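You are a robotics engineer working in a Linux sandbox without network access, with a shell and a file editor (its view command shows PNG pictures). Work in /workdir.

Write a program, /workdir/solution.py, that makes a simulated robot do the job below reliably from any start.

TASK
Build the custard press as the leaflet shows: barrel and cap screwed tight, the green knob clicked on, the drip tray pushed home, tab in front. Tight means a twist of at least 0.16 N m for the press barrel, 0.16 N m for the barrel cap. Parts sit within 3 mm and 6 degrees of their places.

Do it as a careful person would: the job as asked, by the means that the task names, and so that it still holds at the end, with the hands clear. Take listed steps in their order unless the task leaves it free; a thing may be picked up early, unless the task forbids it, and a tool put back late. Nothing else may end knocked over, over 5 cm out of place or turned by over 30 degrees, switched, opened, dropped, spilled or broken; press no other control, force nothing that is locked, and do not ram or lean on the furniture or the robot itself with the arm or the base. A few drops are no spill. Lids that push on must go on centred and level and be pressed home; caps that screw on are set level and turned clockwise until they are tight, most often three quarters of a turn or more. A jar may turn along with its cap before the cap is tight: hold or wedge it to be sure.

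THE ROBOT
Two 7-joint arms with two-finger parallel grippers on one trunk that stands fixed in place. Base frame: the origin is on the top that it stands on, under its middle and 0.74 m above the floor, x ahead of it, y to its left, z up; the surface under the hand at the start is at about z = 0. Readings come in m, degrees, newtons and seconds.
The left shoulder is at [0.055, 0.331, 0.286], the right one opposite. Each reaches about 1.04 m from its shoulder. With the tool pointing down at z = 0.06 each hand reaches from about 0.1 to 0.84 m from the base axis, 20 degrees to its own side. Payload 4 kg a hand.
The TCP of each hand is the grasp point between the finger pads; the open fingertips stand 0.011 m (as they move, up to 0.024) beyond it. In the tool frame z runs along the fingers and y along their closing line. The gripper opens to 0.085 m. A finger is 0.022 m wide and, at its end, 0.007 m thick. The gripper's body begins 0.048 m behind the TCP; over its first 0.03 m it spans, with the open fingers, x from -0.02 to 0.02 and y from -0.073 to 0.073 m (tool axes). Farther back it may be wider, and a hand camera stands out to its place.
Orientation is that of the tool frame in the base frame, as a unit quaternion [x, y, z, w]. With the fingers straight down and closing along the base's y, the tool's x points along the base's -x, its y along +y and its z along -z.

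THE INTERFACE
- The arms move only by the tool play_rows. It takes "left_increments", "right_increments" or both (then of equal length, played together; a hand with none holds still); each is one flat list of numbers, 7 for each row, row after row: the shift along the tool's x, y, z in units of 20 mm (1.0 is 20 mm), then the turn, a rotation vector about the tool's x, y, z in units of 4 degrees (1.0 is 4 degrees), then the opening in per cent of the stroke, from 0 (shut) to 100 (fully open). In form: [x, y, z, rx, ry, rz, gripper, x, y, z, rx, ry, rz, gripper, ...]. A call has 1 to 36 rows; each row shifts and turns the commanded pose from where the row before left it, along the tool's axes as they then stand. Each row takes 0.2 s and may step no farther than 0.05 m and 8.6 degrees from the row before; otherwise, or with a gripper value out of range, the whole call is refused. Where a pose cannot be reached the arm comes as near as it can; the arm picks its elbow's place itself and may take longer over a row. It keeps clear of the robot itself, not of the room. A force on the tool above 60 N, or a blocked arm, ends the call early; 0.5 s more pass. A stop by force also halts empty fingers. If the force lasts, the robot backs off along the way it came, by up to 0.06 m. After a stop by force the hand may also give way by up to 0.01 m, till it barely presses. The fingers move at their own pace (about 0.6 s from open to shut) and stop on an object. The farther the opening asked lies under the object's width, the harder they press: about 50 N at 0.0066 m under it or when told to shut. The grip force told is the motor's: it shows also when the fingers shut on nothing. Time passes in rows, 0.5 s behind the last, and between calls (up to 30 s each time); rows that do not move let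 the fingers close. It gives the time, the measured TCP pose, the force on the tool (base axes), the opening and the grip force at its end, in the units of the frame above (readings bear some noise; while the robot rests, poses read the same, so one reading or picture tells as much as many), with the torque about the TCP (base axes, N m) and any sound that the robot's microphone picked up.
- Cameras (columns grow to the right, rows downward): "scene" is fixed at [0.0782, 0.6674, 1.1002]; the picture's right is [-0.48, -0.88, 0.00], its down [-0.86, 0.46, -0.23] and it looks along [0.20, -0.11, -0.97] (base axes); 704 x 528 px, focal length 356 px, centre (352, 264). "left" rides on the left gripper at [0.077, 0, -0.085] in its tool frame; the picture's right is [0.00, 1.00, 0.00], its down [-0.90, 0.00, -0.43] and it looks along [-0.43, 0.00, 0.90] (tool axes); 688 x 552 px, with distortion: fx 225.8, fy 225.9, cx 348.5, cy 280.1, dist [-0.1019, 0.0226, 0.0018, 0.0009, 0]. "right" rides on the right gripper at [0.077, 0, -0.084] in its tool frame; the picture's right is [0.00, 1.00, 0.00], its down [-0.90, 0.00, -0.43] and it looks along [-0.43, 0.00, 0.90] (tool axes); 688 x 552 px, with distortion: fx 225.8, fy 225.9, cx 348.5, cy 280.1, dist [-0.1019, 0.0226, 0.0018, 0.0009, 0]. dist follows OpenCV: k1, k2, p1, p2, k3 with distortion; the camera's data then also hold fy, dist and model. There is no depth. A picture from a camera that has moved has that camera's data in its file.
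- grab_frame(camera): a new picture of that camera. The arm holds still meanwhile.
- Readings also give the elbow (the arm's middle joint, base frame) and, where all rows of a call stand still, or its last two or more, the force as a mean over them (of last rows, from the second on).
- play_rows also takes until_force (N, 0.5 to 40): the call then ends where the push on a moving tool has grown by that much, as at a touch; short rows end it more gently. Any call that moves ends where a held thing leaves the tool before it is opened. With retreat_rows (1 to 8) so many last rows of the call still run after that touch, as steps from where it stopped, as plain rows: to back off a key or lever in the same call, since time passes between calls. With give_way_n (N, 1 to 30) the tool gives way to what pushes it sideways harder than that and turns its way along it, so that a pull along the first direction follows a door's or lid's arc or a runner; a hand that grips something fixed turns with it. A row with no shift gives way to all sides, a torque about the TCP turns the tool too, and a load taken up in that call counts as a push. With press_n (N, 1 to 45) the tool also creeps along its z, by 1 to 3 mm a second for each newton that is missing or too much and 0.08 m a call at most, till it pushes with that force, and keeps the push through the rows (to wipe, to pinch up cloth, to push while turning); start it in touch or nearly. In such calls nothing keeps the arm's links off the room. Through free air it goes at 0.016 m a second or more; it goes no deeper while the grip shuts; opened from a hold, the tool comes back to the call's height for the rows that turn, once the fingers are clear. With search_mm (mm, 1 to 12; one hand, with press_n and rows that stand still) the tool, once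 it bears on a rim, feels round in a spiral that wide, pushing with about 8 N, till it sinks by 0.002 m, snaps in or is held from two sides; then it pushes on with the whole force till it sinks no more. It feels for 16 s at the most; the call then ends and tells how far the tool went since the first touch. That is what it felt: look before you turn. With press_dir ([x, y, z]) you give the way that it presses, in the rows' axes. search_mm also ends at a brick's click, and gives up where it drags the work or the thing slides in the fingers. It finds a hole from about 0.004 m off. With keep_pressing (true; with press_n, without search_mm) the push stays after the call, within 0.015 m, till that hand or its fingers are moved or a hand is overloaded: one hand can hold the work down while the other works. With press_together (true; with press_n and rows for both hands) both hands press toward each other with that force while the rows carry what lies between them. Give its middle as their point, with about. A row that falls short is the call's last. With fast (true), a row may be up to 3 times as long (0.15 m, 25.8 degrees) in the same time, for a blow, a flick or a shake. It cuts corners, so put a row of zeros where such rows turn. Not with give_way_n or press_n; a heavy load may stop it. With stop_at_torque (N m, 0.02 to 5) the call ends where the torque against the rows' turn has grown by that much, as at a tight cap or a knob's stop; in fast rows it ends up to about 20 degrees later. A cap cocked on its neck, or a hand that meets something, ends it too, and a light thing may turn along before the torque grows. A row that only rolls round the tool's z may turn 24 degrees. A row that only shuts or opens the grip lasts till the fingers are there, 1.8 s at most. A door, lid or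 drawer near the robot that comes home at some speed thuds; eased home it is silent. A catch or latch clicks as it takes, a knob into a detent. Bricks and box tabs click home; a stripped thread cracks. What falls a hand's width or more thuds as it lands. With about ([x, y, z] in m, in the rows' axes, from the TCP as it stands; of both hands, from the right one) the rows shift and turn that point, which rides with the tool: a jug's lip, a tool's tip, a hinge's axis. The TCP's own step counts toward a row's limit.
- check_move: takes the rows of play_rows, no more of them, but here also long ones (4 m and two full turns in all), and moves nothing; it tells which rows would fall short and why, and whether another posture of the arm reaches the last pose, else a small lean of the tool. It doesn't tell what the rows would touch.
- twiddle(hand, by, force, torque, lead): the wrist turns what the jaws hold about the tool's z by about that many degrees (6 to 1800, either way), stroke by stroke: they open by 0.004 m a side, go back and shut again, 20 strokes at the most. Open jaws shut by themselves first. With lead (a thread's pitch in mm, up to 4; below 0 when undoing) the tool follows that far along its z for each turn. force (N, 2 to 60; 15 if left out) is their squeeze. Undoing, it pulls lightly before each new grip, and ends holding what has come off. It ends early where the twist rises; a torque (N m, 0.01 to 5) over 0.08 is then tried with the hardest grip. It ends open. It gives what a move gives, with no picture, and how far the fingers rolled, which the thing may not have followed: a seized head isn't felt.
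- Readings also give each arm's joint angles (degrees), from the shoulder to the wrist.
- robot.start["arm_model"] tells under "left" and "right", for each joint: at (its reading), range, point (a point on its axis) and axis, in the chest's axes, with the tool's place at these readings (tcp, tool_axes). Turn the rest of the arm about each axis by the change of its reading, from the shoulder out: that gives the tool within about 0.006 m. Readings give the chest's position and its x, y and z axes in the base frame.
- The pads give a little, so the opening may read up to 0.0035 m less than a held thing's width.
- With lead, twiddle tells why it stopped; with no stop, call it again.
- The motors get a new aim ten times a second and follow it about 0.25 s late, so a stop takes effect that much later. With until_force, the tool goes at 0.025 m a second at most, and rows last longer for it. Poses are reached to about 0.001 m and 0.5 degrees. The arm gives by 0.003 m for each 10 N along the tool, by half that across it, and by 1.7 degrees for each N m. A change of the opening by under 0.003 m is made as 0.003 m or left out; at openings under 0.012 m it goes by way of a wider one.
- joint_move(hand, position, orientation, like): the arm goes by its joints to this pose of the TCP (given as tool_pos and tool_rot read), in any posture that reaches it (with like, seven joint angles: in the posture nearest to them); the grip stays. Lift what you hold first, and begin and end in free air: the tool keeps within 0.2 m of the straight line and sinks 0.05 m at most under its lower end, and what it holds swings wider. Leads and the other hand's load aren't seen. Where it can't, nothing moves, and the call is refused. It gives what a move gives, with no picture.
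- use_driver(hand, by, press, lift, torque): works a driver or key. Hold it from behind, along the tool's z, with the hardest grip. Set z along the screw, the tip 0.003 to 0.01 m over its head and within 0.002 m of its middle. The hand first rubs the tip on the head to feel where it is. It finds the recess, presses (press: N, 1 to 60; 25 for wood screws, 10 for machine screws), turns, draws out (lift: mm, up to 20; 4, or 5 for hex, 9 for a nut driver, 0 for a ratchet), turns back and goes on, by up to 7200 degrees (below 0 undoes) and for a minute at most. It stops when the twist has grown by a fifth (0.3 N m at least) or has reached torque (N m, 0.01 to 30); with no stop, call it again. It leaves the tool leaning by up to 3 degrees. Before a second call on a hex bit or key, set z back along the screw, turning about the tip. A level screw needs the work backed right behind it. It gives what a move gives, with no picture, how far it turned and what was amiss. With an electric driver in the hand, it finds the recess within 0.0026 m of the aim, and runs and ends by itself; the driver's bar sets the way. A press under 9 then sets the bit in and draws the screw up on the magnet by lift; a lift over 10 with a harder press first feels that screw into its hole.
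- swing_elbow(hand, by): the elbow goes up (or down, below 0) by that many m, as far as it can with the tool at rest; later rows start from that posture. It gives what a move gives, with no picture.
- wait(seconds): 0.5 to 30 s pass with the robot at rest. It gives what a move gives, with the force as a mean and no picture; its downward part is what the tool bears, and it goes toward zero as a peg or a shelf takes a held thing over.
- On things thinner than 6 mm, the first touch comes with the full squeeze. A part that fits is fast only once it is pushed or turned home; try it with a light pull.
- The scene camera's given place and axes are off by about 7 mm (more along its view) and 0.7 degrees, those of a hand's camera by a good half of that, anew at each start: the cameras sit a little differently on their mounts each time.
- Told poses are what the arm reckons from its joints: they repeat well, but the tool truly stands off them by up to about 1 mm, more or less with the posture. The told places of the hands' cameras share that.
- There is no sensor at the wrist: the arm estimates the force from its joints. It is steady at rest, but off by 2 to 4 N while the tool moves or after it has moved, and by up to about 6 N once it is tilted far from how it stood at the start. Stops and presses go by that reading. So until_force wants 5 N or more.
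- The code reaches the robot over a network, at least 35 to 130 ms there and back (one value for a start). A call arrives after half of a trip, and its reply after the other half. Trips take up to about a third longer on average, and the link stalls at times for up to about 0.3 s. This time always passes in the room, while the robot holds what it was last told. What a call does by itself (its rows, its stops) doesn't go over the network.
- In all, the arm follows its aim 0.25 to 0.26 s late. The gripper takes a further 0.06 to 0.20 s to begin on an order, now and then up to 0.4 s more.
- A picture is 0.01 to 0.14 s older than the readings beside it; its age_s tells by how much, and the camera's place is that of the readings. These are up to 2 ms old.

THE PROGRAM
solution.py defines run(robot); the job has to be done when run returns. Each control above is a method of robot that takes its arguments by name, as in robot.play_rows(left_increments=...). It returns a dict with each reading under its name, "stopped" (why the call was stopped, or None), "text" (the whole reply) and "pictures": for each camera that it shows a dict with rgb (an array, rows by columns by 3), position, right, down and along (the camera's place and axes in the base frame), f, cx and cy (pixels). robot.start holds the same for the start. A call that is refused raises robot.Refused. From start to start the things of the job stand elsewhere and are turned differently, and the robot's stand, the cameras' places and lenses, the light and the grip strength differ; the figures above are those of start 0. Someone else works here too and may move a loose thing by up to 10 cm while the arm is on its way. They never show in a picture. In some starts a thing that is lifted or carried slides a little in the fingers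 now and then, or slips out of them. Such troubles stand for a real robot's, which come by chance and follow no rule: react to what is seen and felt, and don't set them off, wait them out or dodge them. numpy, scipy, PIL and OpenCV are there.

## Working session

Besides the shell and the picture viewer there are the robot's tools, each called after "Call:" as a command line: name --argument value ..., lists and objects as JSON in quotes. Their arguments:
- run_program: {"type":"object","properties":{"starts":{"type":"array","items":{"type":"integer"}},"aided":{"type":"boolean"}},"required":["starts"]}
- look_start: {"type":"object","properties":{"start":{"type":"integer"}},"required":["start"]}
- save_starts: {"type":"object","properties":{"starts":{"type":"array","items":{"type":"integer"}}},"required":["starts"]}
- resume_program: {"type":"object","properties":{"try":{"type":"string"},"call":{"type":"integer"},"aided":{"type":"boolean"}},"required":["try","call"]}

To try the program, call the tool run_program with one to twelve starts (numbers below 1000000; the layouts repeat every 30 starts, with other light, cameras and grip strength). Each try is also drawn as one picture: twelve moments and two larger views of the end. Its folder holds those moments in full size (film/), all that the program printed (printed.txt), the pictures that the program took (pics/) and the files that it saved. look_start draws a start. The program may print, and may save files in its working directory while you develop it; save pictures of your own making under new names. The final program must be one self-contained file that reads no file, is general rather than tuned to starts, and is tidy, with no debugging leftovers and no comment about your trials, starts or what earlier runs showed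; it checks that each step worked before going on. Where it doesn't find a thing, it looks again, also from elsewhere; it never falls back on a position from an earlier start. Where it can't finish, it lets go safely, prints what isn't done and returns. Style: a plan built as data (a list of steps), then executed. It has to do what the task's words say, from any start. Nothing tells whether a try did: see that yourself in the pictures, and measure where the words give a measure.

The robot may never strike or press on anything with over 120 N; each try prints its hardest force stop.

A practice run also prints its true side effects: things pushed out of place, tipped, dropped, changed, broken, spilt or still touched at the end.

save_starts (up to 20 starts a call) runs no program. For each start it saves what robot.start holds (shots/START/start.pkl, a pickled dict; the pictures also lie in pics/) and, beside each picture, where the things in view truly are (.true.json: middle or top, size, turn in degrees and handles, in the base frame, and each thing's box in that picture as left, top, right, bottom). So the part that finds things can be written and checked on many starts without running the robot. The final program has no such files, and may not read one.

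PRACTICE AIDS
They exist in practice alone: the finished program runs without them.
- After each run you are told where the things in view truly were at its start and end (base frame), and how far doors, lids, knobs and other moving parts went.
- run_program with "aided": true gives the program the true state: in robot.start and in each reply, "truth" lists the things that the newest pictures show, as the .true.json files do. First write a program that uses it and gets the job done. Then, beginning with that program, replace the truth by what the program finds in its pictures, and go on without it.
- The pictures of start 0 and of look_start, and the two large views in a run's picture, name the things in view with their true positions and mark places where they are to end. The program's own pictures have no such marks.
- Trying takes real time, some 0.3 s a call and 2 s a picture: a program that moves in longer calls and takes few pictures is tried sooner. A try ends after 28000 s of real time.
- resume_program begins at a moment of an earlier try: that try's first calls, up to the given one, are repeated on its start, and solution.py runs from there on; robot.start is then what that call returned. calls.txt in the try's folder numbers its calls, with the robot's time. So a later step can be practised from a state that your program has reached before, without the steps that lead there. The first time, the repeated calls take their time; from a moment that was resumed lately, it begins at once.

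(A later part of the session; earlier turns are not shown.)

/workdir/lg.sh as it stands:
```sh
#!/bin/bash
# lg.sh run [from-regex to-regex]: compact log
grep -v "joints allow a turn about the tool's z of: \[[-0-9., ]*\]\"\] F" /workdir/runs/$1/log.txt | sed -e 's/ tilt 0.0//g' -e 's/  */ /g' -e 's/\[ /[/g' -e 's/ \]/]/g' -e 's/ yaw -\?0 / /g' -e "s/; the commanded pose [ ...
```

```bash
cd /workdir && ./lg.sh 025_start7 "assemble collar" "XXXX" | head -120
```

```text
[384 p122 862s] assemble collar
[384 p122 862s] find collar
[388 p124 867s] sightings collar -> 0.71 [158.8 334.4 0.] | 0.28 [154.7 341.5 11.8] tilt 90.0 yaw -60
[388 p124 867s] locate collar -> True [158.8 334.4 0.] yaw 0
[388 p124 867s] pick collar
[393 p126 875s] confirm collar -> True q 0.48 moved [-0.5 0.]
[398 p127 879s] grasp collar -> cost 4.6 lean 35/35 w 23.6 held [8.5 -0.2 26.8]
[400 p128 881s] inspect -> q 0.58 0.60 took [-0. 0. -0.] p0.0 at [12.7 -210.2 30.1] ERR [-0.8 -0.3 0.4] tilt 0
[400 p128 881s] set_down 
[402 p129 885s] inspect -> q 0.54 0.60 took [-0. 0. -0.] p0.0 at [230. -5.7 59.9] tilt 0.2 ERR [-0.6 -0.4 0.6] tilt 0
[405 p129 892s] . play_rows {'until_force': 6} ["stopped in row 7: FORCE's line, as far along as the tool got"] F [0.4 -0.7 0.2]
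[407 p129 895s] find collar
[411 p131 900s] sightings collar -> 0.63 [364.4 118.3 0.] | 0.23 [373.1 117.5 11.8] tilt 90.0 yaw -180
[411 p131 900s] locate collar -> True [364.4 118.3 0.] yaw 0
[411 p131 900s] pick collar
[416 p133 908s] confirm collar -> True q 0.49 moved [0.5 -0.4]
[421 p134 911s] grasp collar -> cost 1.5 lean 0/0 w 23.6 held [-0.2 0.1 29.6]
[423 p135 913s] inspect -> q 0.43 0.44 took [-0. -0. -0.] p-0.0 at [230.2 -4.3 30.7] tilt 0.2 ERR [-0.4 -0.4 0.3] tilt 0
[423 p135 913s] insert collar
[425 p136 918s] inspect -> q 0.43 0.42 took [-0. 0. -0.] p-0.0 at [-0.8 -0.1 241.4] ERR [-0.5 0.5 -0.4] tilt 0
[427 p137 920s] inspect -> q 0.39 0.40 took [0. 0. -0.] p0.0 at [-0.3 0.2 216.] ERR [-0. 0.4 0.] tilt 0
[432 p137 925s] . play_rows {'until_force': 6} ["stopped in row 7: FORCE's line, as far along as the tool got"] F [-0.8 -1.4 3.8]
[433 p137 933s] . play_rows {'press_n': 8, 'search_mm': 4} ['the left tool went since the first touch: [0.0002, 0.0016, -0.0007]', 'stopped in row 5: it sank and bears again, or is held from two sides'] F [-1.3 -1.3 1.1]
[433 p137 933s] press -> [-0.6 0.4 205.7] tilt 0.8
[434 p137 934s] . play_rows {'until_force': 6} ["stopped in row 3: FORCE's line, as far along as the tool got"] F [-0.7 -1.2 1.5]
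[435 p137 942s] . play_rows {'press_n': 8, 'search_mm': 4} ['the left tool went since the first touch: [-0.0037, 0.0009, -0.0008]', 'stopped in row 5: it sank and bears again, or is held from two sides'] F [-0.6 -2.1 1.]
[435 p137 942s] press -> [-0.9 -2.3 204.9] tilt 1.2
[436 p137 943s] . play_rows {'until_force': 6} ["stopped in row 3: FORCE's line, as far along as the tool got"] F [-1.3 -2.3 0.6]
[436 p137 943s] !! insert the collar does not go in
[436 p137 943s] !! assemble the collar does not go in
[436 p137 943s] recover 
[438 p137 946s] set_down 
[439 p137 950s] . play_rows {} ['stops so far: 1, the hardest at 75 N', 'stopped in row 15: the force on the tool passed its limit at 75 N (the readings are from after the stop)'] F [2.9 3.1 -0.6]
[439 p137 950s] !! set_down stopped in row 15: the force on the tool passed its limit at 75 N (the readings are from after the stop)
[440 p137 952s] . play_rows {} ['stops so far: 1, the hardest at 75 N'] F [0.1 -1.6 0.5]
[441 p137 954s] . play_rows {} ['stops so far: 1, the hardest at 75 N'] F [0.4 -1.5 0.9]
[441 p137 954s] assemble collar
[441 p137 954s] find collar
[442 p137 956s] . play_rows {} ['stops so far: 1, the hardest at 75 N'] F [-1.9 -0.9 1.5]
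[444 p138 958s] . play_rows {} ['stops so far: 1, the hardest at 75 N'] F [0.3 -1. 1.2]
[445 p139 958s] sightings collar -> 0.18 [256.8 87.9 11.8] tilt 90.0 yaw 112 | 0.09 [248.1 84.6 11.8] tilt 90.0 yaw 116
[445 p139 958s] locate collar -> False 
[445 p139 958s] survey 
[446 p139 966s] . play_rows {} ['stops so far: 1, the hardest at 75 N'] F [2.5 -0.9 2.2]
[448 p140 968s] . play_rows {} ['stops so far: 1, the hardest at 75 N'] F [-0.7 0.7 0.9]
[450 p141 970s] . play_rows {} ['stops so far: 1, the hardest at 75 N'] F [0.4 0.3 0.8]
[452 p142 973s] . play_rows {} ['stops so far: 1, the hardest at 75 N'] F [-1.2 -2.3 -0.6]
[454 p143 975s] . play_rows {} ['stops so far: 1, the hardest at 75 N'] F [-0.3 -0.2 2.]
[456 p144 977s] . play_rows {} ['stops so far: 1, the hardest at 75 N'] F [2.2 -0.1 1.6]
[458 p145 980s] . play_rows {} ['stops so far: 1, the hardest at 75 N'] F [-2. -2.9 1.]
[460 p146 982s] . play_rows {} ['stops so far: 1, the hardest at 75 N'] F [1.4 -1.1 1.5]
[462 p147 985s] . play_rows {} ['stops so far: 1, the hardest at 75 N'] F [0.7 -1.8 0.5]
[464 p148 987s] . play_rows {} ['stops so far: 1, the hardest at 75 N'] F [-0.6 1.2 -0.3]
[465 p149 987s] sightings collar -> 0.27 [278.1 -362.8 11.8] tilt 90.0 yaw -1 | 0.18 [283.4 -294.5 11.8] tilt 90.0 yaw 175
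[466 p149 999s] . play_rows {} ['stops so far: 1, the hardest at 75 N'] F [-0.6 -0.3 -0.2]
[467 p149 1000s] . play_rows {} ['stops so far: 1, the hardest at 75 N'] F [0.6 1. 2.2]
[469 p150 1005s] . play_rows {} ['stops so far: 1, the hardest at 75 N'] F [-0.4 1.7 0.6]
[470 p151 1005s] sightings collar -> 0.16 [184. -254.6 0.] | 0.16 [189.1 -325.6 11.8] tilt 90.0 yaw -146
[470 p151 1005s] locate collar -> False 
[471 p151 1009s] . play_rows {} ['stops so far: 1, the hardest at 75 N'] F [-0.4 -3. 2.3]
[473 p152 1011s] . play_rows {} ['stops so far: 1, the hardest at 75 N'] F [-1.8 -1.6 1.2]
[474 p153 1011s] sightings collar -> 0.21 [210. -245.3 11.8] tilt 90.0 yaw -154 | 0.21 [275.1 -284.5 11.8] tilt 90.0 yaw 124
[474 p153 1011s] locate collar -> False 
[475 p153 1016s] . play_rows {} ['left hand out of reach, approached as far as the arm can: row 8 (row 8: the arm would meet the other arm; short by 0.015 m and 1.0 degrees)', 'stops so far: 1, the hardest at 75 N'] F [1
[476 p153 1016s] . play_rows {} ['left hand out of reach, approached as far as the arm can: row 1 (row 1: the arm would meet the other arm; short by 0.004 m and 0.0 degrees)', 'stops so far: 1, the hardest at 75 N'] F [1
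[476 p153 1016s] !! find the arm fell short
[476 p153 1016s] !! assemble the arm fell short
[476 p153 1016s] recover 
[477 p153 1017s] . play_rows {} ['stops so far: 1, the hardest at 75 N'] F [1.5 -1.4 2.4]
[478 p153 1018s] . play_rows {} ['left hand out of reach, approached as far as the arm can: row 3 (row 3: the arm would meet the other arm; short by 0.012 m and 0.0 degrees)', 'stops so far: 1, the hardest at 75 N'] F [-
[478 p153 1018s] assemble collar
[478 p153 1018s] find collar
[479 p153 1023s] . play_rows {} ['stops so far: 2, the hardest at 75 N', 'stopped in row 18: the force on the tool passed its limit at 72 N (the readings are from after the stop)'] F [0.8 -0.3 4.1]
[479 p153 1023s] !! find stopped in row 18: the force on the tool passed its limit at 72 N (the readings are from after the stop)
[479 p153 1023s] !! assemble stopped in row 18: the force on the tool passed its limit at 72 N (the readings are from after the stop)
[479 p153 1023s] recover 
[480 p153 1023s] . play_rows {} ['stops so far: 2, the hardest at 75 N'] F [0.7 -0.3 4.3]
[481 p153 1025s] . play_rows {} ['stops so far: 2, the hardest at 75 N'] F [-0.2 -1.2 1.9]
[481 p153 1025s] assemble collar
[481 p153 1025s] find collar
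[482 p153 1027s] . play_rows {} ['stops so far: 3, the hardest at 79 N', 'stopped in row 5: the force on the tool passed its limit at 79 N (the readings are from after the stop)'] F [-2.6 -0.1 4.1]
[482 p153 1027s] !! find stopped in row 5: the force on the tool passed its limit at 79 N (the readings are from after the stop)
[482 p153 1027s] !! assemble stopped in row 5: the force on the tool passed its limit at 79 N (the readings are from after the stop)
[482 p153 1027s] recover 
[483 p153 1028s] . play_rows {} ['stops so far: 3, the hardest at 79 N'] F [-2. -0.7 4.6]
[484 p153 1030s] . play_rows {} ['stops so far: 3, the hardest at 79 N'] F [0.4 -1.2 -0.6]
[484 p153 1030s] assemble collar
[484 p153 1030s] find collar
[485 p153 1032s] . play_rows {} ['stops so far: 4, the hardest at 79 N', 'stopped in row 5: the force on the tool passed its limit at 79 N (the readings are from after the stop)'] F [-1.6 -0.6 6.]
[485 p153 1032s] !! find stopped in row 5: the force on the tool passed its limit at 79 N (the readings are from after the stop)
[485 p153 1032s] !! assemble stopped in row 5: the force on the tool passed its limit at 79 N (the readings are from after the stop)
[485 p153 1032s] recover 
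[486 p153 1032s] . play_rows {} ['stops so far: 4, the hardest at 79 N'] F [-0.7 -1.3 5.8]
[487 p153 1034s] . play_rows {} ['stops so far: 4, the hardest at 79 N'] F [-0.8 0.2 -0.4]
[487 p153 1034s] assemble collar
[487 p153 1034s] find collar
[488 p153 1036s] . play_rows {} ['stops so far: 5, the hardest at 79 N', 'stopped in row 5: the force on the tool passed its limit at 78 N (the readings are from after the stop)'] F [-1.9 -0.4 5.2]
[488 p153 1036s] !! find stopped in row 5: the force on the tool passed its limit at 78 N (the readings are from after the stop)
[488 p153 1036s] !! assemble stopped in row 5: the force on the tool passed its limit at 78 N (the readings are from after the stop)
[488 p153 1036s] recover 
[489 p153 1037s] . play_rows {} ['stops so far: 5, the hardest at 79 N'] F [-1.5 -0.8 5.5]
[490 p153 1039s] . play_rows {} ['stops so far: 5, the hardest at 79 N'] F [-1.3 -0.8 0.1]
[491 p153 1046s] . play_rows {} ['stops so far: 5, the hardest at 79 N'] F [0.7 0. 1.9]
```

```bash
cd /workdir && ./lg.sh 025_start1 | head -150
```

```text
[2 p0 8s] take_stock 
[2 p0 8s] survey 
[14 p5 25s] . swing_elbow {'hand': 'left', 'by': 0.4} ['left hand out of reach, approached as far as the arm can: row 1'] F [-0.5 0.7 0.]
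[25 p10 40s] calibrate -> q 0.79 mount [75.8 -0.6 -78.5] [-4.2 6.6 -2.] stand [217.9 497.9 0.] yaw -1
[25 p10 40s] sightings leaflet -> 0.63 [577.7 411.4 0.] yaw -91 | 0.11 [828.6 49.7 0.] yaw -84
[25 p10 40s] sightings ring holder -> 0.78 [234.5 714.9 0.] yaw 90 | 0.11 [317.8 -193. 0.] yaw 88
[33 p14 68s] sightings stand -> 0.63 [217.4 497.9 0.] yaw -1
[33 p14 68s] locate stand -> True [217.7 498. 0.] yaw -1
[33 p14 68s] calibrate -> q 0.78 mount [76.7 -0.6 -78.] [-6.2 6.5 -1.7] stand [217.9 498. 0.] yaw -1
[33 p14 68s] sightings seal ring -> 0.70 [234.3 714.7 43.] | 0.21 [321.6 -22.7 0.]
[33 p14 68s] sightings blue nozzle -> 0.77 [84.9 565. 0.] | 0.37 [66.5 542.1 6.8] tilt 58.0 yaw 52
[33 p14 68s] sightings knob -> 0.74 [337.7 745.4 0.] | 0.47 [351.6 763.1 10.8] tilt 64.0 yaw -128
[33 p14 68s] sightings barrel cap -> 0.84 [373.1 628.8 0.] | 0.39 [373.4 629.1 17.8] tilt 180.0 yaw -180
[33 p14 68s] sightings collar -> 0.72 [377.4 452.9 0.] | 0.26 [377.2 463.4 11.8] tilt 90.0 yaw -90
[33 p14 68s] sightings drip tray -> 0.68 [245. 325. 0.] yaw -95 | 0.18 [255. -338.2 0.] yaw 65
[33 p14 68s] sightings barrel -> 0.53 [141.2 214. 0.] | 0.17 [627.5 -136. 32.2] tilt 95.0
[33 p14 68s] sightings piston -> 0.64 [336.9 209.9 0.] | 0.18 [146.8 700.3 0.]
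[33 p14 68s] sightings steel nozzle -> 0.85 [151.6 701.9 0.] | 0.38 [163.1 728.8 6.8] tilt 58.0 yaw -114
[33 p14 68s] assemble drip tray
[33 p14 68s] find drip tray
[37 p16 103s] sightings drip tray -> 0.75 [244.8 325.3 0.] yaw -94 | 0.01 [303.4 219.7 0.] yaw 79
[37 p16 103s] locate drip tray -> True [244.8 325.3 0.] yaw -94
[37 p16 103s] pick drip tray
[39 p17 114s] confirm barrel -> True q 0.42 moved [0. 0.]
[47 p19 122s] grasp drip tray -> cost 6.8 lean 25/25 w 32.0 held [51.1 -0.3 25.1]
[49 p20 124s] inspect -> q 0.88 took [0. -0.1 -0.] p0.0 at [28.4 -171.6 29.4] tilt 0.2 ERR [-0.5 -0.2 1.] tilt 0
[49 p20 124s] set_down 
[51 p21 128s] inspect -> q 0.59 0.65 took [0.2 -0. 0.2] p-0.1 at [153.4 -165.1 59.9] tilt 0.1 ERR [-0.9 -0.3 0.7] tilt 0
[54 p21 136s] . play_rows {'until_force': 6} ["stopped in row 8: FORCE's line, as far along as the tool got"] F [-0.7 1.8 0.1]
[56 p21 139s] find drip tray
[60 p23 147s] sightings drip tray -> 0.81 [370. 331.4 0.]
[60 p23 147s] locate drip tray -> True [370. 331.4 0.] yaw -0
[60 p23 147s] pick drip tray
[65 p25 158s] confirm drip tray -> False q 0.01 moved [0. 0.]
[65 p25 158s] !! grasp the drip tray is not between the fingers
[65 p25 158s] !! pick the drip tray is not between the fingers
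[65 p25 158s] !! assemble the drip tray is not between the fingers
[65 p25 158s] recover 
[67 p25 161s] assemble drip tray
[67 p25 161s] find drip tray
[71 p27 167s] sightings drip tray -> 0.78 [303.5 294.8 0.] yaw -1 | 0.01 [358.4 475.9 0.] yaw -22
[71 p27 167s] locate drip tray -> True [303.5 294.8 0.] yaw -1
[71 p27 167s] pick drip tray
[73 p28 179s] confirm barrel -> True q 0.44 moved [0. 0.]
[81 p30 187s] grasp drip tray -> cost 6.0 lean 0/0 w 32.0 held [42.3 0.2 44.5]
[83 p31 189s] inspect -> q 0.89 took [-0. 0.1 0.] p0.0 at [88.7 -203. 30.2] tilt 0.1 ERR [-0.4 0.6 -0.1] tilt 0
[83 p31 189s] set_down 
[85 p32 191s] inspect -> q 0.78 took [-0. -0. -0.] p0.0 at [153.1 -164.4 60.1] tilt 0.6 ERR [-0.3 0.6 -0.] tilt 0
[88 p32 199s] . play_rows {'until_force': 6} ["stopped in row 8: FORCE's line, as far along as the tool got"] F [0. 0.3 -1.2]
[90 p32 202s] find drip tray
[94 p34 210s] sightings drip tray -> 0.69 [368.8 331.7 0.] yaw -180 | 0.02 [377.1 473.8 0.] yaw -38
[94 p34 210s] locate drip tray -> True [368.8 331.7 0.] yaw -180
[94 p34 210s] pick drip tray
[103 p36 223s] !! grasp the fingers did not close on the drip tray
[103 p36 223s] !! pick the fingers did not close on the drip tray
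[103 p36 223s] !! assemble the fingers did not close on the drip tray
[103 p36 223s] recover 
[105 p36 226s] assemble drip tray
[105 p36 226s] find drip tray
[109 p38 231s] sightings drip tray -> 0.79 [368.7 331.9 0.] | 0.03 [297.5 216.2 0.] yaw 52
[109 p38 231s] locate drip tray -> True [368.7 331.9 0.] yaw 0
[109 p38 231s] pick drip tray
[119 p41 246s] grasp drip tray -> cost 4.5 lean 25/25 w 4.0 held [13.1 -41.8 42.3]
[121 p42 248s] inspect -> q 0.81 took [0.1 0.1 0.1] p0.1 at [153.7 -164.5 29.3] tilt 0.5 ERR [1.2 0.4 0.3] tilt 0
[121 p42 248s] insert drip tray
[123 p43 250s] inspect -> q 0.80 took [0.1 -0.2 -0.2] p0.0 at [0. -92.1 65.1] tilt 0.1 ERR [0.9 0.6 -0.4] tilt 0
[125 p44 252s] inspect -> q 0.79 took [-0. 0.2 0.2] p-0.0 at [-0.3 -81. 34.7] tilt 0.1 ERR [0.2 -0.2 0.4] tilt 0
[131 p44 260s] insert drip tray -> [-3.4 -73.5 12.5] tilt 0.8
[142 p47 280s] confirm stand -> True q 0.71 moved [-1.7 0.5]
[142 p47 280s] check drip tray q 0.30 [-1.2 -5.3 8.7] q 0.28 [-1.7 -5.6 9.] tilt 2.4 MB 212
[142 p47 280s] !! assemble the drip tray is not in its place
[142 p47 280s] recover 
[144 p47 284s] assemble drip tray
[144 p47 284s] find drip tray
[148 p49 290s] sightings drip tray -> 0.59 [194.7 505. 13.] yaw -1 | 0.50 [198.7 501.1 35.] yaw 89
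[148 p49 290s] locate drip tray -> True [194.7 505. 13.] yaw -1
[148 p49 290s] !! assemble there is no way to take the drip tray
[148 p49 290s] recover 
[150 p49 316s] assemble drip tray
[150 p49 316s] find drip tray
[154 p51 322s] sightings drip tray -> 0.62 [191.1 498. 35.] yaw 88 | 0.39 [250. 507. 13.] yaw -92
[154 p51 322s] locate drip tray -> True [191.1 498. 35.] yaw 88
[154 p51 322s] !! assemble there is no way to take the drip tray
[154 p51 322s] recover 
[156 p51 348s] assemble drip tray
[156 p51 348s] find drip tray
[160 p53 352s] sightings drip tray -> 0.34 [196. 511.2 13.] yaw -1 | 0.30 [199.2 500.3 35.] yaw -1
[160 p53 352s] locate drip tray -> True [196. 511.2 13.] yaw -1
[160 p53 352s] !! assemble there is no way to take the drip tray
[160 p53 352s] recover 
```

```bash
cd /workdir && sed -n '/^423 /,/^445 /p' runs/025_start7/joints.txt; cat dev/mv.py; python dev/mv.py 025_start7:134,135,136,137,138 
```

```text
# mv.py run:pic,pic ... [-s scale] [-r] [-l] [-z zoom]
exec(open('/workdir/dev/lib.py').read())
a=sys.argv[1:]; zoom=1; sc=1; crop=None; raw='-r' in a; lab='-l' in a; a=[x for x in a if x not in('-r','-l')]; cy=330
if '-y' in a: i=a.index('-y'); cy=int(a[i+1]); del a[i:i+2]
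if '-z' in a: i=a.index('-z'); zoom=int(a[i+1]); crop=(344-344//zoom,cy-276//zoom,344+344//zoom,cy+276//zoom); del a[i:i+2]
if '-s' in a: i=a.index('-s'); sc=float(a[i+1]); del a[i:i+2]
ims,labs=[],[]
for x in a:
    run,p=x.split(':'); idx=[int(k)-1 for k in p.split(',')]
    for i,v in zip(idx,load(run,idx)):
        im=labimg(v) if lab else overlay(v,[] if raw else known(v),zoom,crop)
        ims.append(cv2.resize(im,None,fx=sc,fy=sc,interpolation=cv2.INTER_AREA)); labs.append(f'{run[4:]} p{i+1}')
mont(ims,min(len(ims),4 if sc<0.8 and len(ims)>6 else 2 if len(ims)<5 else 3),'/workdir/v/a.png',labs)
```

View /workdir/runs/025_start7/film.png

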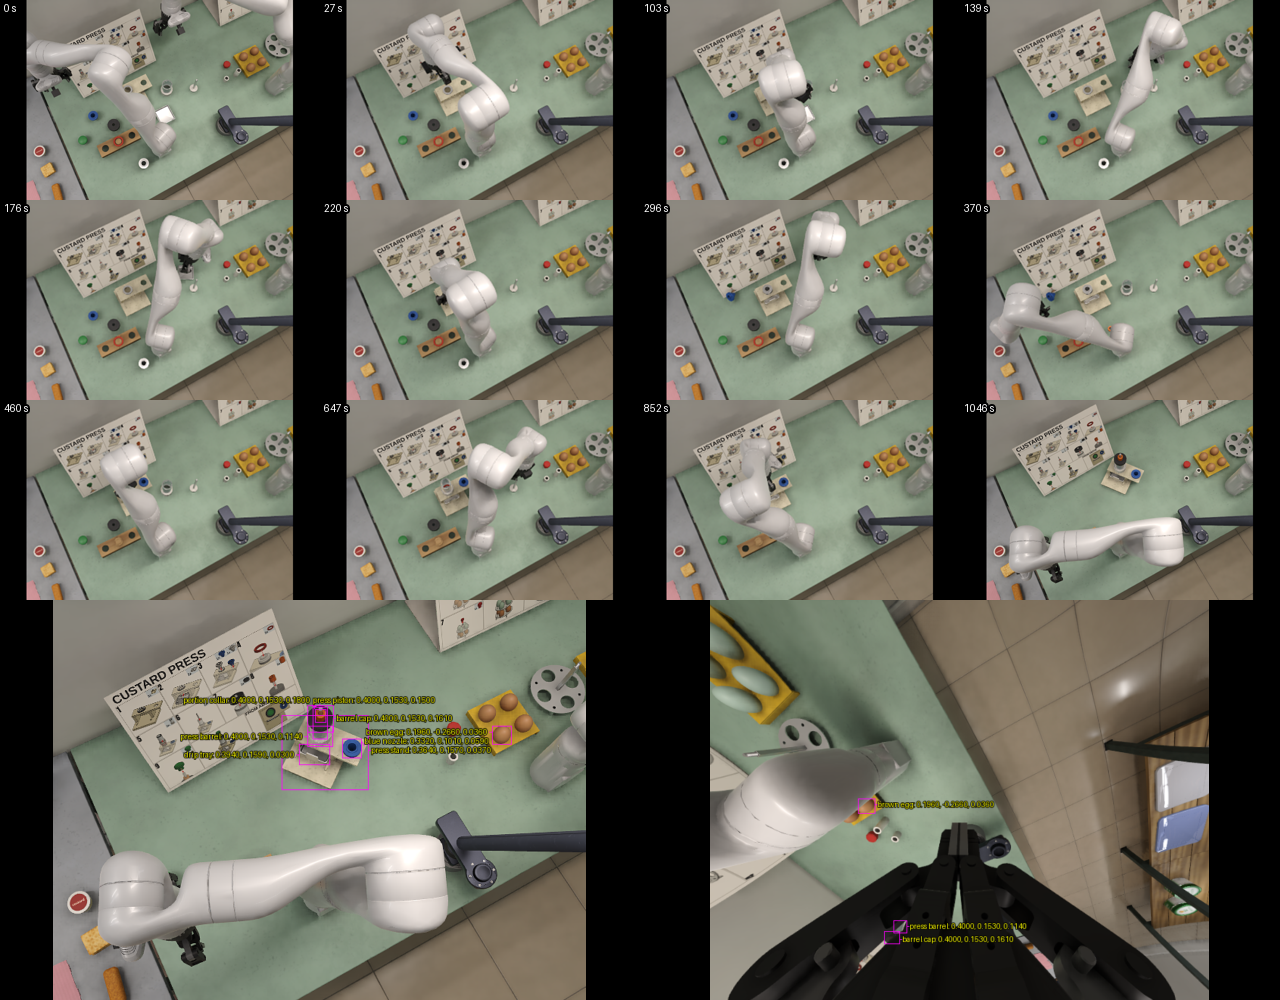

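```bash
cd /workdir && awk '$1>=421 && $1<=446' runs/025_start7/joints.txt; grep -n "press_n': 8" runs/02[1-5]*/log.txt | cut -c1-260; python dev/mv.py 025_start7:136,137,138,139 -r
```

```text
422 play_rows [ 19  34 -22 119  24  31 -58] [364.6 117.5  60.3] w 23.6 F [ 0.2 -2.7 -0.8] 
424 play_rows [-47   6 -47 110   4  66  79] [368.5 348.3 271. ] w 23.2 F [-0.3 -1.7 -0.2] 
426 play_rows [-46   8 -47 113   6  62  76] [368.7 347.8 245.5] w 23.2 F [-2.3 -1.   2. ] 
428 play_rows [-46   8 -47 113   6  62  76] [368.7 347.9 245.5] w 23.2 F [-2.5 -1.   1.9] 
429 play_rows [-46   8 -47 113   6  62  77] [368.4 347.  246.9] w 23.2 F [-2.4  0.4  1.2] 
430 play_rows [-46   8 -46 113   6  62  76] [369.4 348.1 245.8] w 23.2 F [-2.2 -1.4  0.8] 
431 play_rows [-46   8 -47 113   6  62  77] [368.8 347.2 246.7] w 23.2 F [-2.  -0.3  1.1] 
432 play_rows [-45   9 -46 114   7  60  75] [368.9 346.6 235.9] w 23.2 F [-0.8 -1.4  3.8] 
433 play_rows [-45   9 -46 114   7  60  76] [369.4 348.3 235.2] w 23.2 F [-1.3 -1.3  1.1] 
434 play_rows [-45   9 -46 114   7  60  76] [369.7 348.  235.2] w 23.2 F [-0.7 -1.2  1.5] 
435 play_rows [-46   8 -45 115   5  59  79] [366.3 348.9 234.4] w 23.2 F [-0.6 -2.1  1. ] 
436 play_rows [-46   8 -45 115   5  59  79] [366.8 349.2 233.9] w 23.2 F [-1.3 -2.3  0.6] 
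437 play_rows [-46   7 -45 114   4  61  80] [366.1 349.  246.5] w 23.2 F [-0.6 -2.  -1.7] 
438 play_rows [-46   5 -45 110   3  66  80] [367.8 347.3 272.1] w 23.2 F [-1.9 -1.9 -1.5] 
439 play_rows [ 17  18 -21 108  13  57 -59] [387.1 143.4 200.6] w 23.2 F [ 2.9  3.1 -0.6] 
440 play_rows [ 17  18 -21 108  14  56 -59] [387.3 143.9 200.1] w 36.4 F [ 0.1 -1.6  0.5] 
441 play_rows [ 16  14 -22 101  10  67 -56] [384.1 138.1 261.3] w 36.4 F [ 0.4 -1.5  0.9] 
442 play_rows [ 18  23 -19 117  11  42 -64] [364.3 133.7 129.4] w 85.2 F [-1.9 -0.9  1.5] 
444 play_rows [ 52  16 -19 122  37  41 -98] [287.2  31.4 168.9] w 85.2 F [ 0.3 -1.   1.2] 
446 play_rows [-31 -19  42 118  18  65 -23] [ 61.7 614.5 308.5] w 85.2 F [ 2.5 -0.9  2.2] 
runs/023_start18/log.txt:79:[154 p53 310s c79]      . play_rows {'press_n': 8, 'search_mm': 4} ['the left tool went since the first touch: [-0.0003, 0.002, 0.0004]', 'stopped in row 5 (left hand): it sank and bears again, or is held from two sides; the command
runs/023_start18/log.txt:112:[233 p73 441s c94]      . play_rows {'press_n': 8, 'search_mm': 4} ['the left tool went since the first touch: [0.0, 0.0001, 0.0]', 'stopped in row 5 (left hand): it sank and bears again, or is held from two sides; the commanded po
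runs/023_start18/log.txt:144:[288 p90 626s c105]      . play_rows {'press_n': 8, 'search_mm': 4} ['the left tool went since the first touch: [0.0002, 0.0021, -0.0697]', 'stopped in row 5 (left hand): it sank and bears again, or is held from two sides; the comm
runs/023_start27/log.txt:118:[240 p79 478s c127]      . play_rows {'press_n': 8, 'search_mm': 4} ['the left tool went since the first touch: [-0.0005, -0.0001, -0.0005]'] F [-3.4 -1.7  9.9]
runs/025_start7/log.txt:195:[433 p137 933s c129]      . play_rows {'press_n': 8, 'search_mm': 4} ['the left tool went since the first touch: [0.0002, 0.0016, -0.0007]', 'stopped in row 5 (left hand): it sank and bears again, or is held from two sides; the comm
runs/025_start7/log.txt:198:[435 p137 942s c129]      . play_rows {'press_n': 8, 'search_mm': 4} ['the left tool went since the first touch: [-0.0037, 0.0009, -0.0008]', 'stopped in row 5 (left hand): it sank and bears again, or is held from two sides; the com
```

View /workdir/v/a.png

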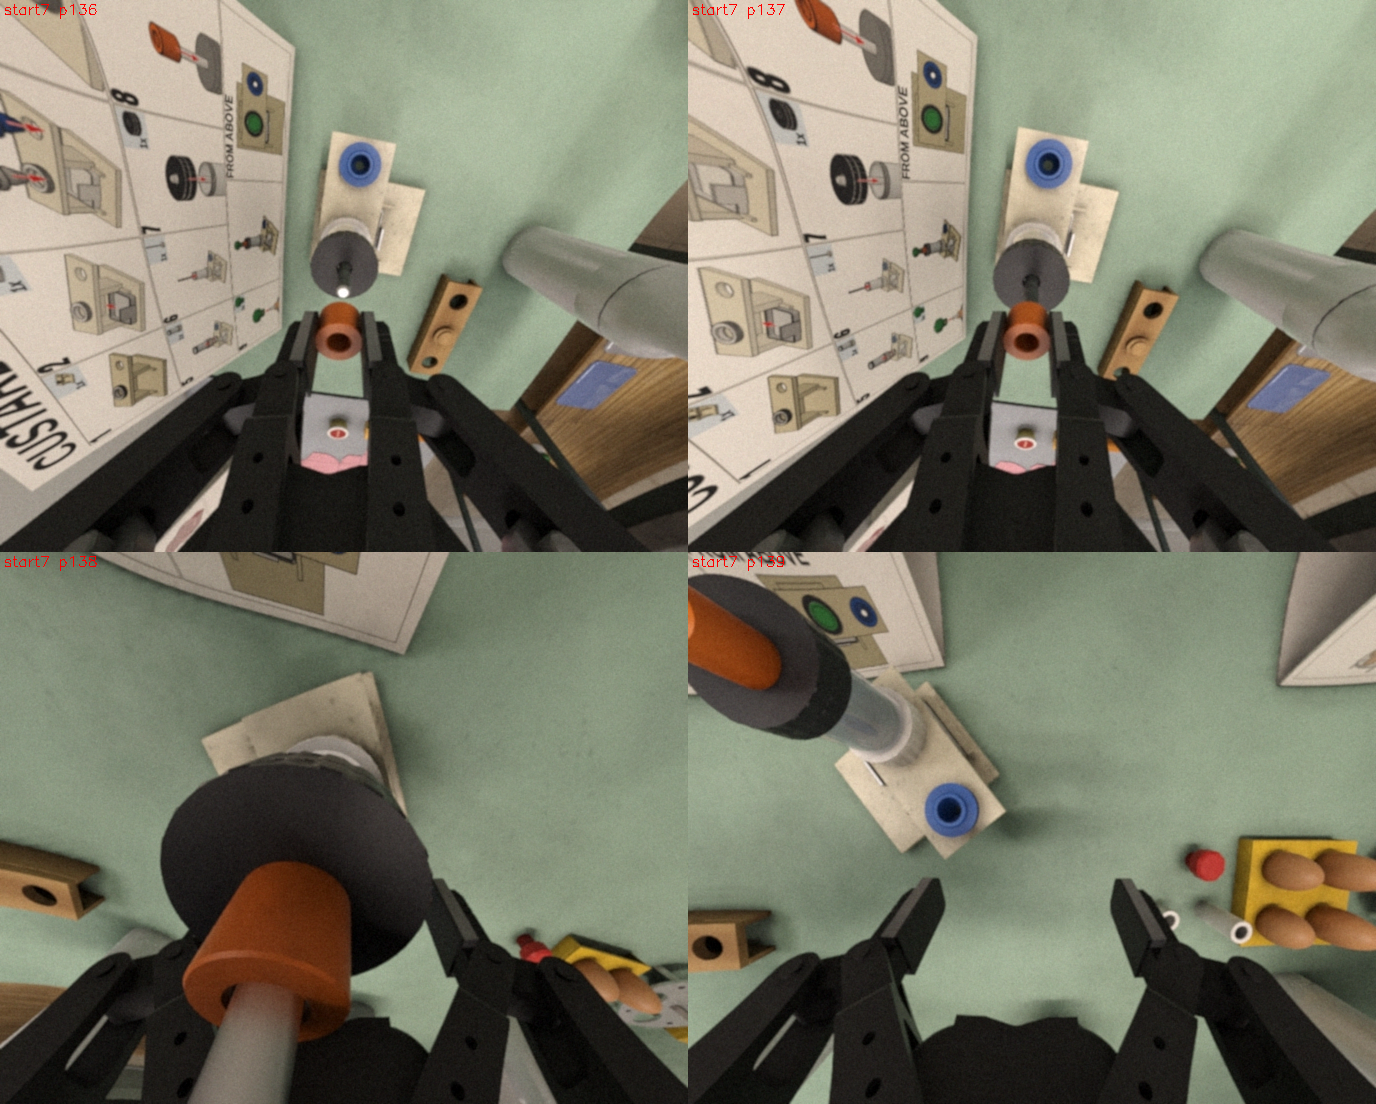

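```bash
cd /workdir && cp solution.py /tmp/sol_keep.py && cat > solution.py <<'E'
import numpy as np
def run(robot):
    def show(t,r): print(t,np.round(np.array(r['left_tool_pos'])*1000,1),r['left_ft_force'],r['left_moment'],r['left_gripper_width'],r.get('stopped'))
    r=robot.grab_frame(camera='left'); show('start',r)
    print([ (t['name'],t['centre'],t.get('tilt')) for t in (r['truth'] if isinstance(r['truth'],list) else r['truth']['things']) if t['name'] in('portion collar','press piston','barrel cap','press stand')])
    for f in (12,20,30):
        r=robot.play_rows(left_increments=[0,0,0,0,0,0,0]*10,press_n=f); show(f,r)
        r=robot.grab_frame(camera='left')
        print([ (t['name'],t['centre'],t.get('tilt')) for t in (r['truth'] if isinstance(r['truth'],list) else r['truth']['things']) if t['name'] in('portion collar','press piston','barrel cap','press stand')])
E
sed -n '430,438p' runs/025_start7/calls.txt | cut -c1-200
```

```text
430 922.6 s play_rows
431 923.3 s play_rows
432 925.4 s play_rows
433 932.7 s play_rows
434 933.9 s play_rows
435 941.6 s play_rows
436 942.8 s play_rows
437 943.9 s play_rows
438 945.7 s play_rows
```

Call:
resume_program --try "025_start7" --call 432 --aided true

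```text
start 7: the program crashed; ended at 925 s after 1 calls; force stops 0; side effects: cp collar is still touched; picture: runs/026_start7/film.png
truly, at the start (base frame, m): press stand middle [0.343, 0.32, 0.037], turned -90.0 degrees; steel nozzle middle [0.027, 0.437, 0.018], turned 131.0 degrees; blue nozzle middle [0.342, 0.551, 0.018], turned -103.0 degrees; seal ring middle [0.169, 0.495, 0.046], turned 89.0 degrees; press piston middle [0.242, 0.043, 0.062], turned -93.0 degrees; portion collar middle [0.159, 0.334, 0.01], turned -126.0 degrees; drip tray middle [0.185, 0.24, 0.018], turned -91.0 degrees; press barrel middle [0.297, 0.17, 0.048], turned 122.0 degrees; barrel cap middle [0.259, 0.483, 0.009], turned 103.0 degrees; palm knob middle [0.258, 0.642, 0.016], turned -26.0 degrees; custard press leaflet middle [0.559, 0.351, 0.133], turned -88.0 degrees; custard pot middle [0.305, 0.84, 0.015], turned -90.0 degrees; nozzle holder middle [0.169, 0.495, 0.023], turned -91.0 degrees; lifting knob middle [0.27, -0.17, 0.018], turned 90.0 degrees; short sleeve middle [0.205, -0.127, 0.015], turned 90.0 degrees; small cracker sandwich middle [0.21, 0.84, 0.011], turned -85.0 degrees
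truly, at the end (base frame, m): press stand middle [0.343, 0.32, 0.037], turned -90.0 degrees; blue nozzle middle [0.368, 0.261, 0.059], turned -151.0 degrees; press piston middle [0.368, 0.347, 0.15], turned -172.0 degrees; portion collar middle [0.369, 0.347, 0.216], turned -127.0 degrees; drip tray middle [0.362, 0.347, 0.03], turned -90.0 degrees; press barrel middle [0.368, 0.347, 0.114], turned 174.0 degrees; barrel cap middle [0.368, 0.347, 0.161], turned 13.0 degrees; palm knob middle [0.258, 0.642, 0.016], turned -26.0 degrees; custard press leaflet middle [0.56, 0.351, 0.133], turned -88.0 degrees; nozzle holder middle [0.169, 0.495, 0.023], turned -91.0 degrees; brown egg middle [0.196, -0.266, 0.036], turned 90.0 degrees
truly, parts that move: pink snack box right inner wall turns from 90 (shut) to 0 (open) degrees: 0 at the start, 0 to 0 on the way, 0 at the end; pink snack box right wall top turns from 90 (shut) to 0 (open) degrees: 0 at the start, 0 to 0 on the way, 0 at the end
Traceback (most recent call last):
  File "solution.py", line 4, in run
    r=robot.grab_frame(camera='left'); show('start',r)
                                       ~~~~^^^^^^^^^^^
  File "solution.py", line 3, in show
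    def show(t,r): print(t,np.round(np.array(r['left_tool_pos'])*1000,1),r['left_ft_force'],r['left_moment'],r['left_gripper_width'],r.get('stopped'))
                                             ~^^^^^^^^^^^^^^^^^
KeyError: 'left_tool_pos'
```

```bash
cd /workdir && cat > solution.py <<'E'
import numpy as np
def run(robot):
    def show(t,r): print(t,np.round(np.array(r['left_tool_pos'])*1000,1),r['left_ft_force'],r['left_moment'],r['left_gripper_width'],r.get('stopped'))
    def tr():
        r=robot.grab_frame(camera='left'); t=r.get('truth') or []
        print([ (x['name'],x['centre'],x.get('tilt')) for x in (t if isinstance(t,list) else t['things']) if x['name'] in('portion collar','press piston','barrel cap')])
    show('start',robot.start); tr()
    for f in (8,12,20,30):
        r=robot.play_rows(left_increments=[0,0,0,0,0,0,0]*6,press_n=f); show(f,r); tr()
E
```

```text
(no output)
```

Call:
resume_program --try "025_start7" --call 432 --aided true

```text
start 7: the program ran to its end; ended at 933 s after 9 calls; force stops 0; side effects: cp collar is still touched; picture: runs/027_start7/film.png
truly, at the start (base frame, m): press stand middle [0.343, 0.32, 0.037], turned -90.0 degrees; steel nozzle middle [0.027, 0.437, 0.018], turned 131.0 degrees; blue nozzle middle [0.342, 0.551, 0.018], turned -103.0 degrees; seal ring middle [0.169, 0.495, 0.046], turned 89.0 degrees; press piston middle [0.242, 0.043, 0.062], turned -93.0 degrees; portion collar middle [0.159, 0.334, 0.01], turned -126.0 degrees; drip tray middle [0.185, 0.24, 0.018], turned -91.0 degrees; press barrel middle [0.297, 0.17, 0.048], turned 122.0 degrees; barrel cap middle [0.259, 0.483, 0.009], turned 103.0 degrees; palm knob middle [0.258, 0.642, 0.016], turned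 -26.0 degrees; custard press leaflet middle [0.559, 0.351, 0.133], turned -88.0 degrees; custard pot middle [0.305, 0.84, 0.015], turned -90.0 degrees; nozzle holder middle [0.169, 0.495, 0.023], turned -91.0 degrees; lifting knob middle [0.27, -0.17, 0.018], turned 90.0 degrees; short sleeve middle [0.205, -0.127, 0.015], turned 90.0 degrees; small cracker sandwich middle [0.21, 0.84, 0.011], turned -85.0 degrees
truly, at the end (base frame, m): press stand middle [0.343, 0.32, 0.037], turned -90.0 degrees; blue nozzle middle [0.368, 0.261, 0.059], turned -151.0 degrees; press piston middle [0.369, 0.347, 0.15], turned -172.0 degrees; portion collar middle [0.37, 0.347, 0.194], turned -128.0 degrees; drip tray middle [0.362, 0.347, 0.03], turned -90.0 degrees; press barrel middle [0.368, 0.347, 0.114], turned 174.0 degrees; barrel cap middle [0.368, 0.347, 0.161], turned 13.0 degrees; palm knob middle [0.258, 0.642, 0.016], turned -26.0 degrees; custard press leaflet middle [0.56, 0.351, 0.133], turned -88.0 degrees; nozzle holder middle [0.169, 0.495, 0.023], turned -91.0 degrees; brown egg middle [0.196, -0.266, 0.036], turned 90.0 degrees
truly, parts that move: pink snack box right inner wall turns from 90 (shut) to 0 (open) degrees: 0 at the start, 0 to 0 on the way, 0 at the end; pink snack box right wall top turns from 90 (shut) to 0 (open) degrees: 0 at the start, 0 to 0 on the way, 0 at the end
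start [368.9 346.9 235.9] [-0.8, -1.4, 3.8] [0.2, -0.24, -0.01] 0.0232 stopped in row 7 (left hand): the force on the tool changed by as much as was asked; the commanded pose now lies on the row's line, as far along as the tool got
[('press piston', [0.368, 0.347, 0.15], 0), ('portion collar', [0.369, 0.347, 0.216], 0), ('barrel cap', [0.368, 0.347, 0.161], 0)]
8 [368.7 347.2 235.9] [-0.4, -1.4, 5.3] [0.13, -0.23, -0.06] 0.0232 None
[('press piston', [0.368, 0.347, 0.15], 0), ('portion collar', [0.369, 0.347, 0.216], 0), ('barrel cap', [0.368, 0.347, 0.161], 0)]
12 [369.6 347.1 235.7] [-1.6, -1.3, 12.4] [0.14, -0.15, -0.08] 0.0232 None
[('press piston', [0.369, 0.347, 0.15], 0), ('portion collar', [0.37, 0.347, 0.216], 1), ('barrel cap', [0.368, 0.347, 0.161], 0)]
20 [369.4 347.1 231.7] [-2.3, -2.2, 16.5] [0.22, -0.19, 0.05] 0.0232 None
[('press piston', [0.369, 0.347, 0.15], 0), ('portion collar', [0.37, 0.347, 0.212], 1), ('barrel cap', [0.368, 0.347, 0.161], 0)]
30 [369.6 346.8 213.4] [-3.0, -1.1, 14.7] [0.05, -0.27, 0.09] 0.0232 None
[('press piston', [0.369, 0.347, 0.15], 0), ('portion collar', [0.37, 0.347, 0.194], 1), ('barrel cap', [0.368, 0.347, 0.161], 0)]
```

```bash
cd /workdir; cp /tmp/sol_keep.py solution.py; awk '$1>=473 && $1<=492' runs/025_start7/joints.txt; python dev/mv.py 025_start7:152,153 025_start1:46,47,48,49 -s 0.75
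```

```text
473 play_rows [ 60  33  10  90 -22  42  41] [ 364.5 -178.5  182.2] w 85.2 F [-1.8 -1.6  1.2] 
475 play_rows [80 47  7 61 -6 72 46] [ 198.4 -262.9  169.9] w 85.2 F [ 1.7 -1.4  2.2] 
476 play_rows [80 47  7 61 -6 72 46] [ 198.6 -262.8  169. ] w 85.2 F [ 1.5 -1.5  2.4] 
477 play_rows [80 47  7 61 -6 72 46] [ 198.6 -262.8  168.9] w 85.2 F [ 1.5 -1.4  2.4] 
478 play_rows [80 46  7 60 -5 73 46] [ 198.6 -262.5  180.3] w 85.2 F [-0.6 -0.6  2. ] 
479 play_rows [ 34  19   9 113  -4  45  98] [404.2 158.3 163.8] w 85.2 F [ 0.8 -0.3  4.1] 
480 play_rows [ 34  19   9 113  -4  46  98] [404.1 158.3 163.8] w 85.2 F [ 0.7 -0.3  4.3] 
481 play_rows [ 34  14   9 108  -3  56  97] [401.9 158.8 222.6] w 85.2 F [-0.2 -1.2  1.9] 
482 play_rows [ 30  19   7 114  -5  45 100] [403.1 160.5 163.6] w 85.2 F [-2.6 -0.1  4.1] 
483 play_rows [ 30  19   7 114  -5  46  99] [402.8 160.9 163.5] w 85.2 F [-2.  -0.7  4.6] 
484 play_rows [ 30  13   7 108  -3  56  98] [400.5 163.  221.9] w 85.2 F [ 0.4 -1.2 -0.6] 
485 play_rows [ 31  19   7 114  -4  45  99] [402.4 162.4 163.4] w 85.2 F [-1.6 -0.6  6. ] 
486 play_rows [ 31  19   7 113  -4  46  99] [402.3 162.5 163.4] w 85.2 F [-0.7 -1.3  5.8] 
487 play_rows [ 31  13   7 108  -3  57  97] [399.6 163.9 222.2] w 85.2 F [-0.8  0.2 -0.4] 
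488 play_rows [ 31  19   7 114  -4  45  98] [402.2 161.5 163.7] w 85.2 F [-1.9 -0.4  5.2] 
489 play_rows [ 31  19   7 113  -4  46  98] [402.2 161.6 163.7] w 85.2 F [-1.5 -0.8  5.5] 
490 play_rows [ 31  13   7 108  -2  56  96] [399.8 162.5 222.1] w 85.2 F [-1.3 -0.8  0.1] 
491 play_rows [-23 -17  45 102  12  89 -19] [ 80.3 577.4 380.8] w 85.2 F [0.7 0.  1.9] 
```

View /workdir/v/a.png

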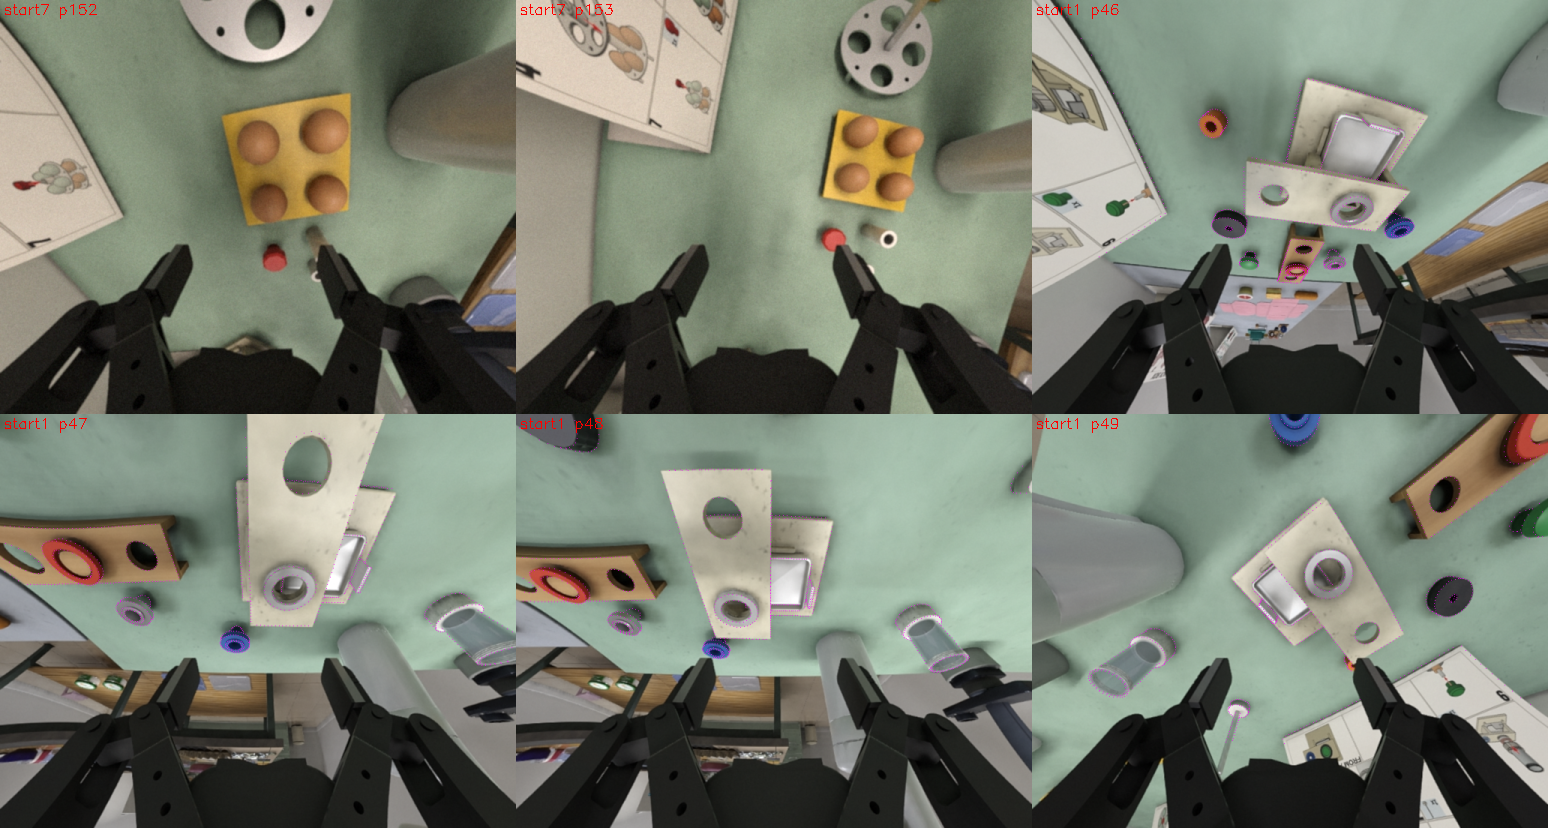

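```bash
cd /workdir && awk '$1>=121 && $1<=143' runs/025_start1/joints.txt; awk -F'[][ ]' '$2>=125 && $2<=143' runs/025_start1/log.txt | cut -c1-250; python dev/mv.py 025_start1:44,45 -z 2 -y 280
```

```text
122 play_rows [ -9  23  -3 132   5  50   2] [223.1 364.1 108.9] w 4.0 F [-0.4  0.  -0.8] 
124 play_rows [-10  28  -2 133   7  44   2] [223.2 375.   78.6] w 4.0 F [-0.6  0.2  0.2] 
126 play_rows [-12  27  -1 140   8  31   4] [218.2 381.5  60.9] w 4.0 F [ 3.  -0.1  2.2] 
127 play_rows [-13  26  -1 141   8  30   4] [217.5 382.1  61.8] w 4.0 F [ 4.4 -1.1 -0.6] 
128 play_rows [-13  26  -1 140   8  31   5] [217.6 382.5  61.8] w 4.0 F [ 7.3 -2.   0.3] 
129 play_rows [-13  26  -1 140   8  31   4] [217.4 382.3  62.2] w 4.0 F [ 6.9 -0.3  0.4] 
130 play_rows [-12  27  -1 140   8  32   4] [215.2 382.3  63.1] w 4.5 F [10.5 -2.4 -0.9] 
131 play_rows [-10  33  -1 134   8  39   2] [220.2 382.3  56.1] w 4.5 F [5.2 1.  2.1] 
132 play_rows [-15  33   1 133  10  40   7] [220.8 415.6  56.2] w 4.0 F [ 5.8 -2.6 -0.5] 
133 play_rows [-15  33   1 133  11  39   7] [221.  415.7  56. ] w 16.8 F [1.  0.3 0.5] 
134 play_rows [-15  26   0 126   8  54   8] [244.6 416.  110.1] w 16.8 F [-1.  -0.3  0.2] 
135 play_rows [-17  32 -23 128  24  58  67] [224.6 387.4 102. ] w 0.0 F [ 0.9 -0.7  1.4] 
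137 play_rows [-14  40 -20 130  29  49  61] [223.5 387.6  50.9] w 0.0 F [0.6 0.1 1.2] 
138 play_rows [-13  34 -24 123  22  61  65] [253.8 366.8 101. ] w 0.0 F [-0.6 -0.6  0.7] 
139 play_rows [-25  11 -18 135  36  42  58] [288.  475.5 151.8] w 85.1 F [ 0.1 -0.1  0.2] 
141 play_rows [-37  17   0 125  15  55  28] [205.5 523.8 152.1] w 85.1 F [ 0.9 -0.2 -0.4] 
143 play_rows [-37  17   0 125  15  55  28] [205.  523.4 151.9] w 85.1 F [0.  0.8 0.8] 
[125 p44 252s c74]    inspect  -> q 0.79 took [-0.   0.2  0.2] p-0.0 at [ -0.3 -81.   34.7] tilt 0.1 ERR [ 0.2 -0.2  0.4] tilt 0
[131 p44 260s c74]   insert drip tray -> [ -3.4 -73.5  12.5] tilt 0.8
[142 p47 280s c75]   confirm stand -> True q 0.71 moved [-1.7  0.5]
[142 p47 280s c75]   check drip tray q 0.30 [-1.2 -5.3  8.7] tilt 0.0 q 0.28 [-1.7 -5.6  9. ] tilt 2.4 MB 212
[142 p47 280s c75]   !! assemble the drip tray is not in its place
[142 p47 280s c75]  recover 
```

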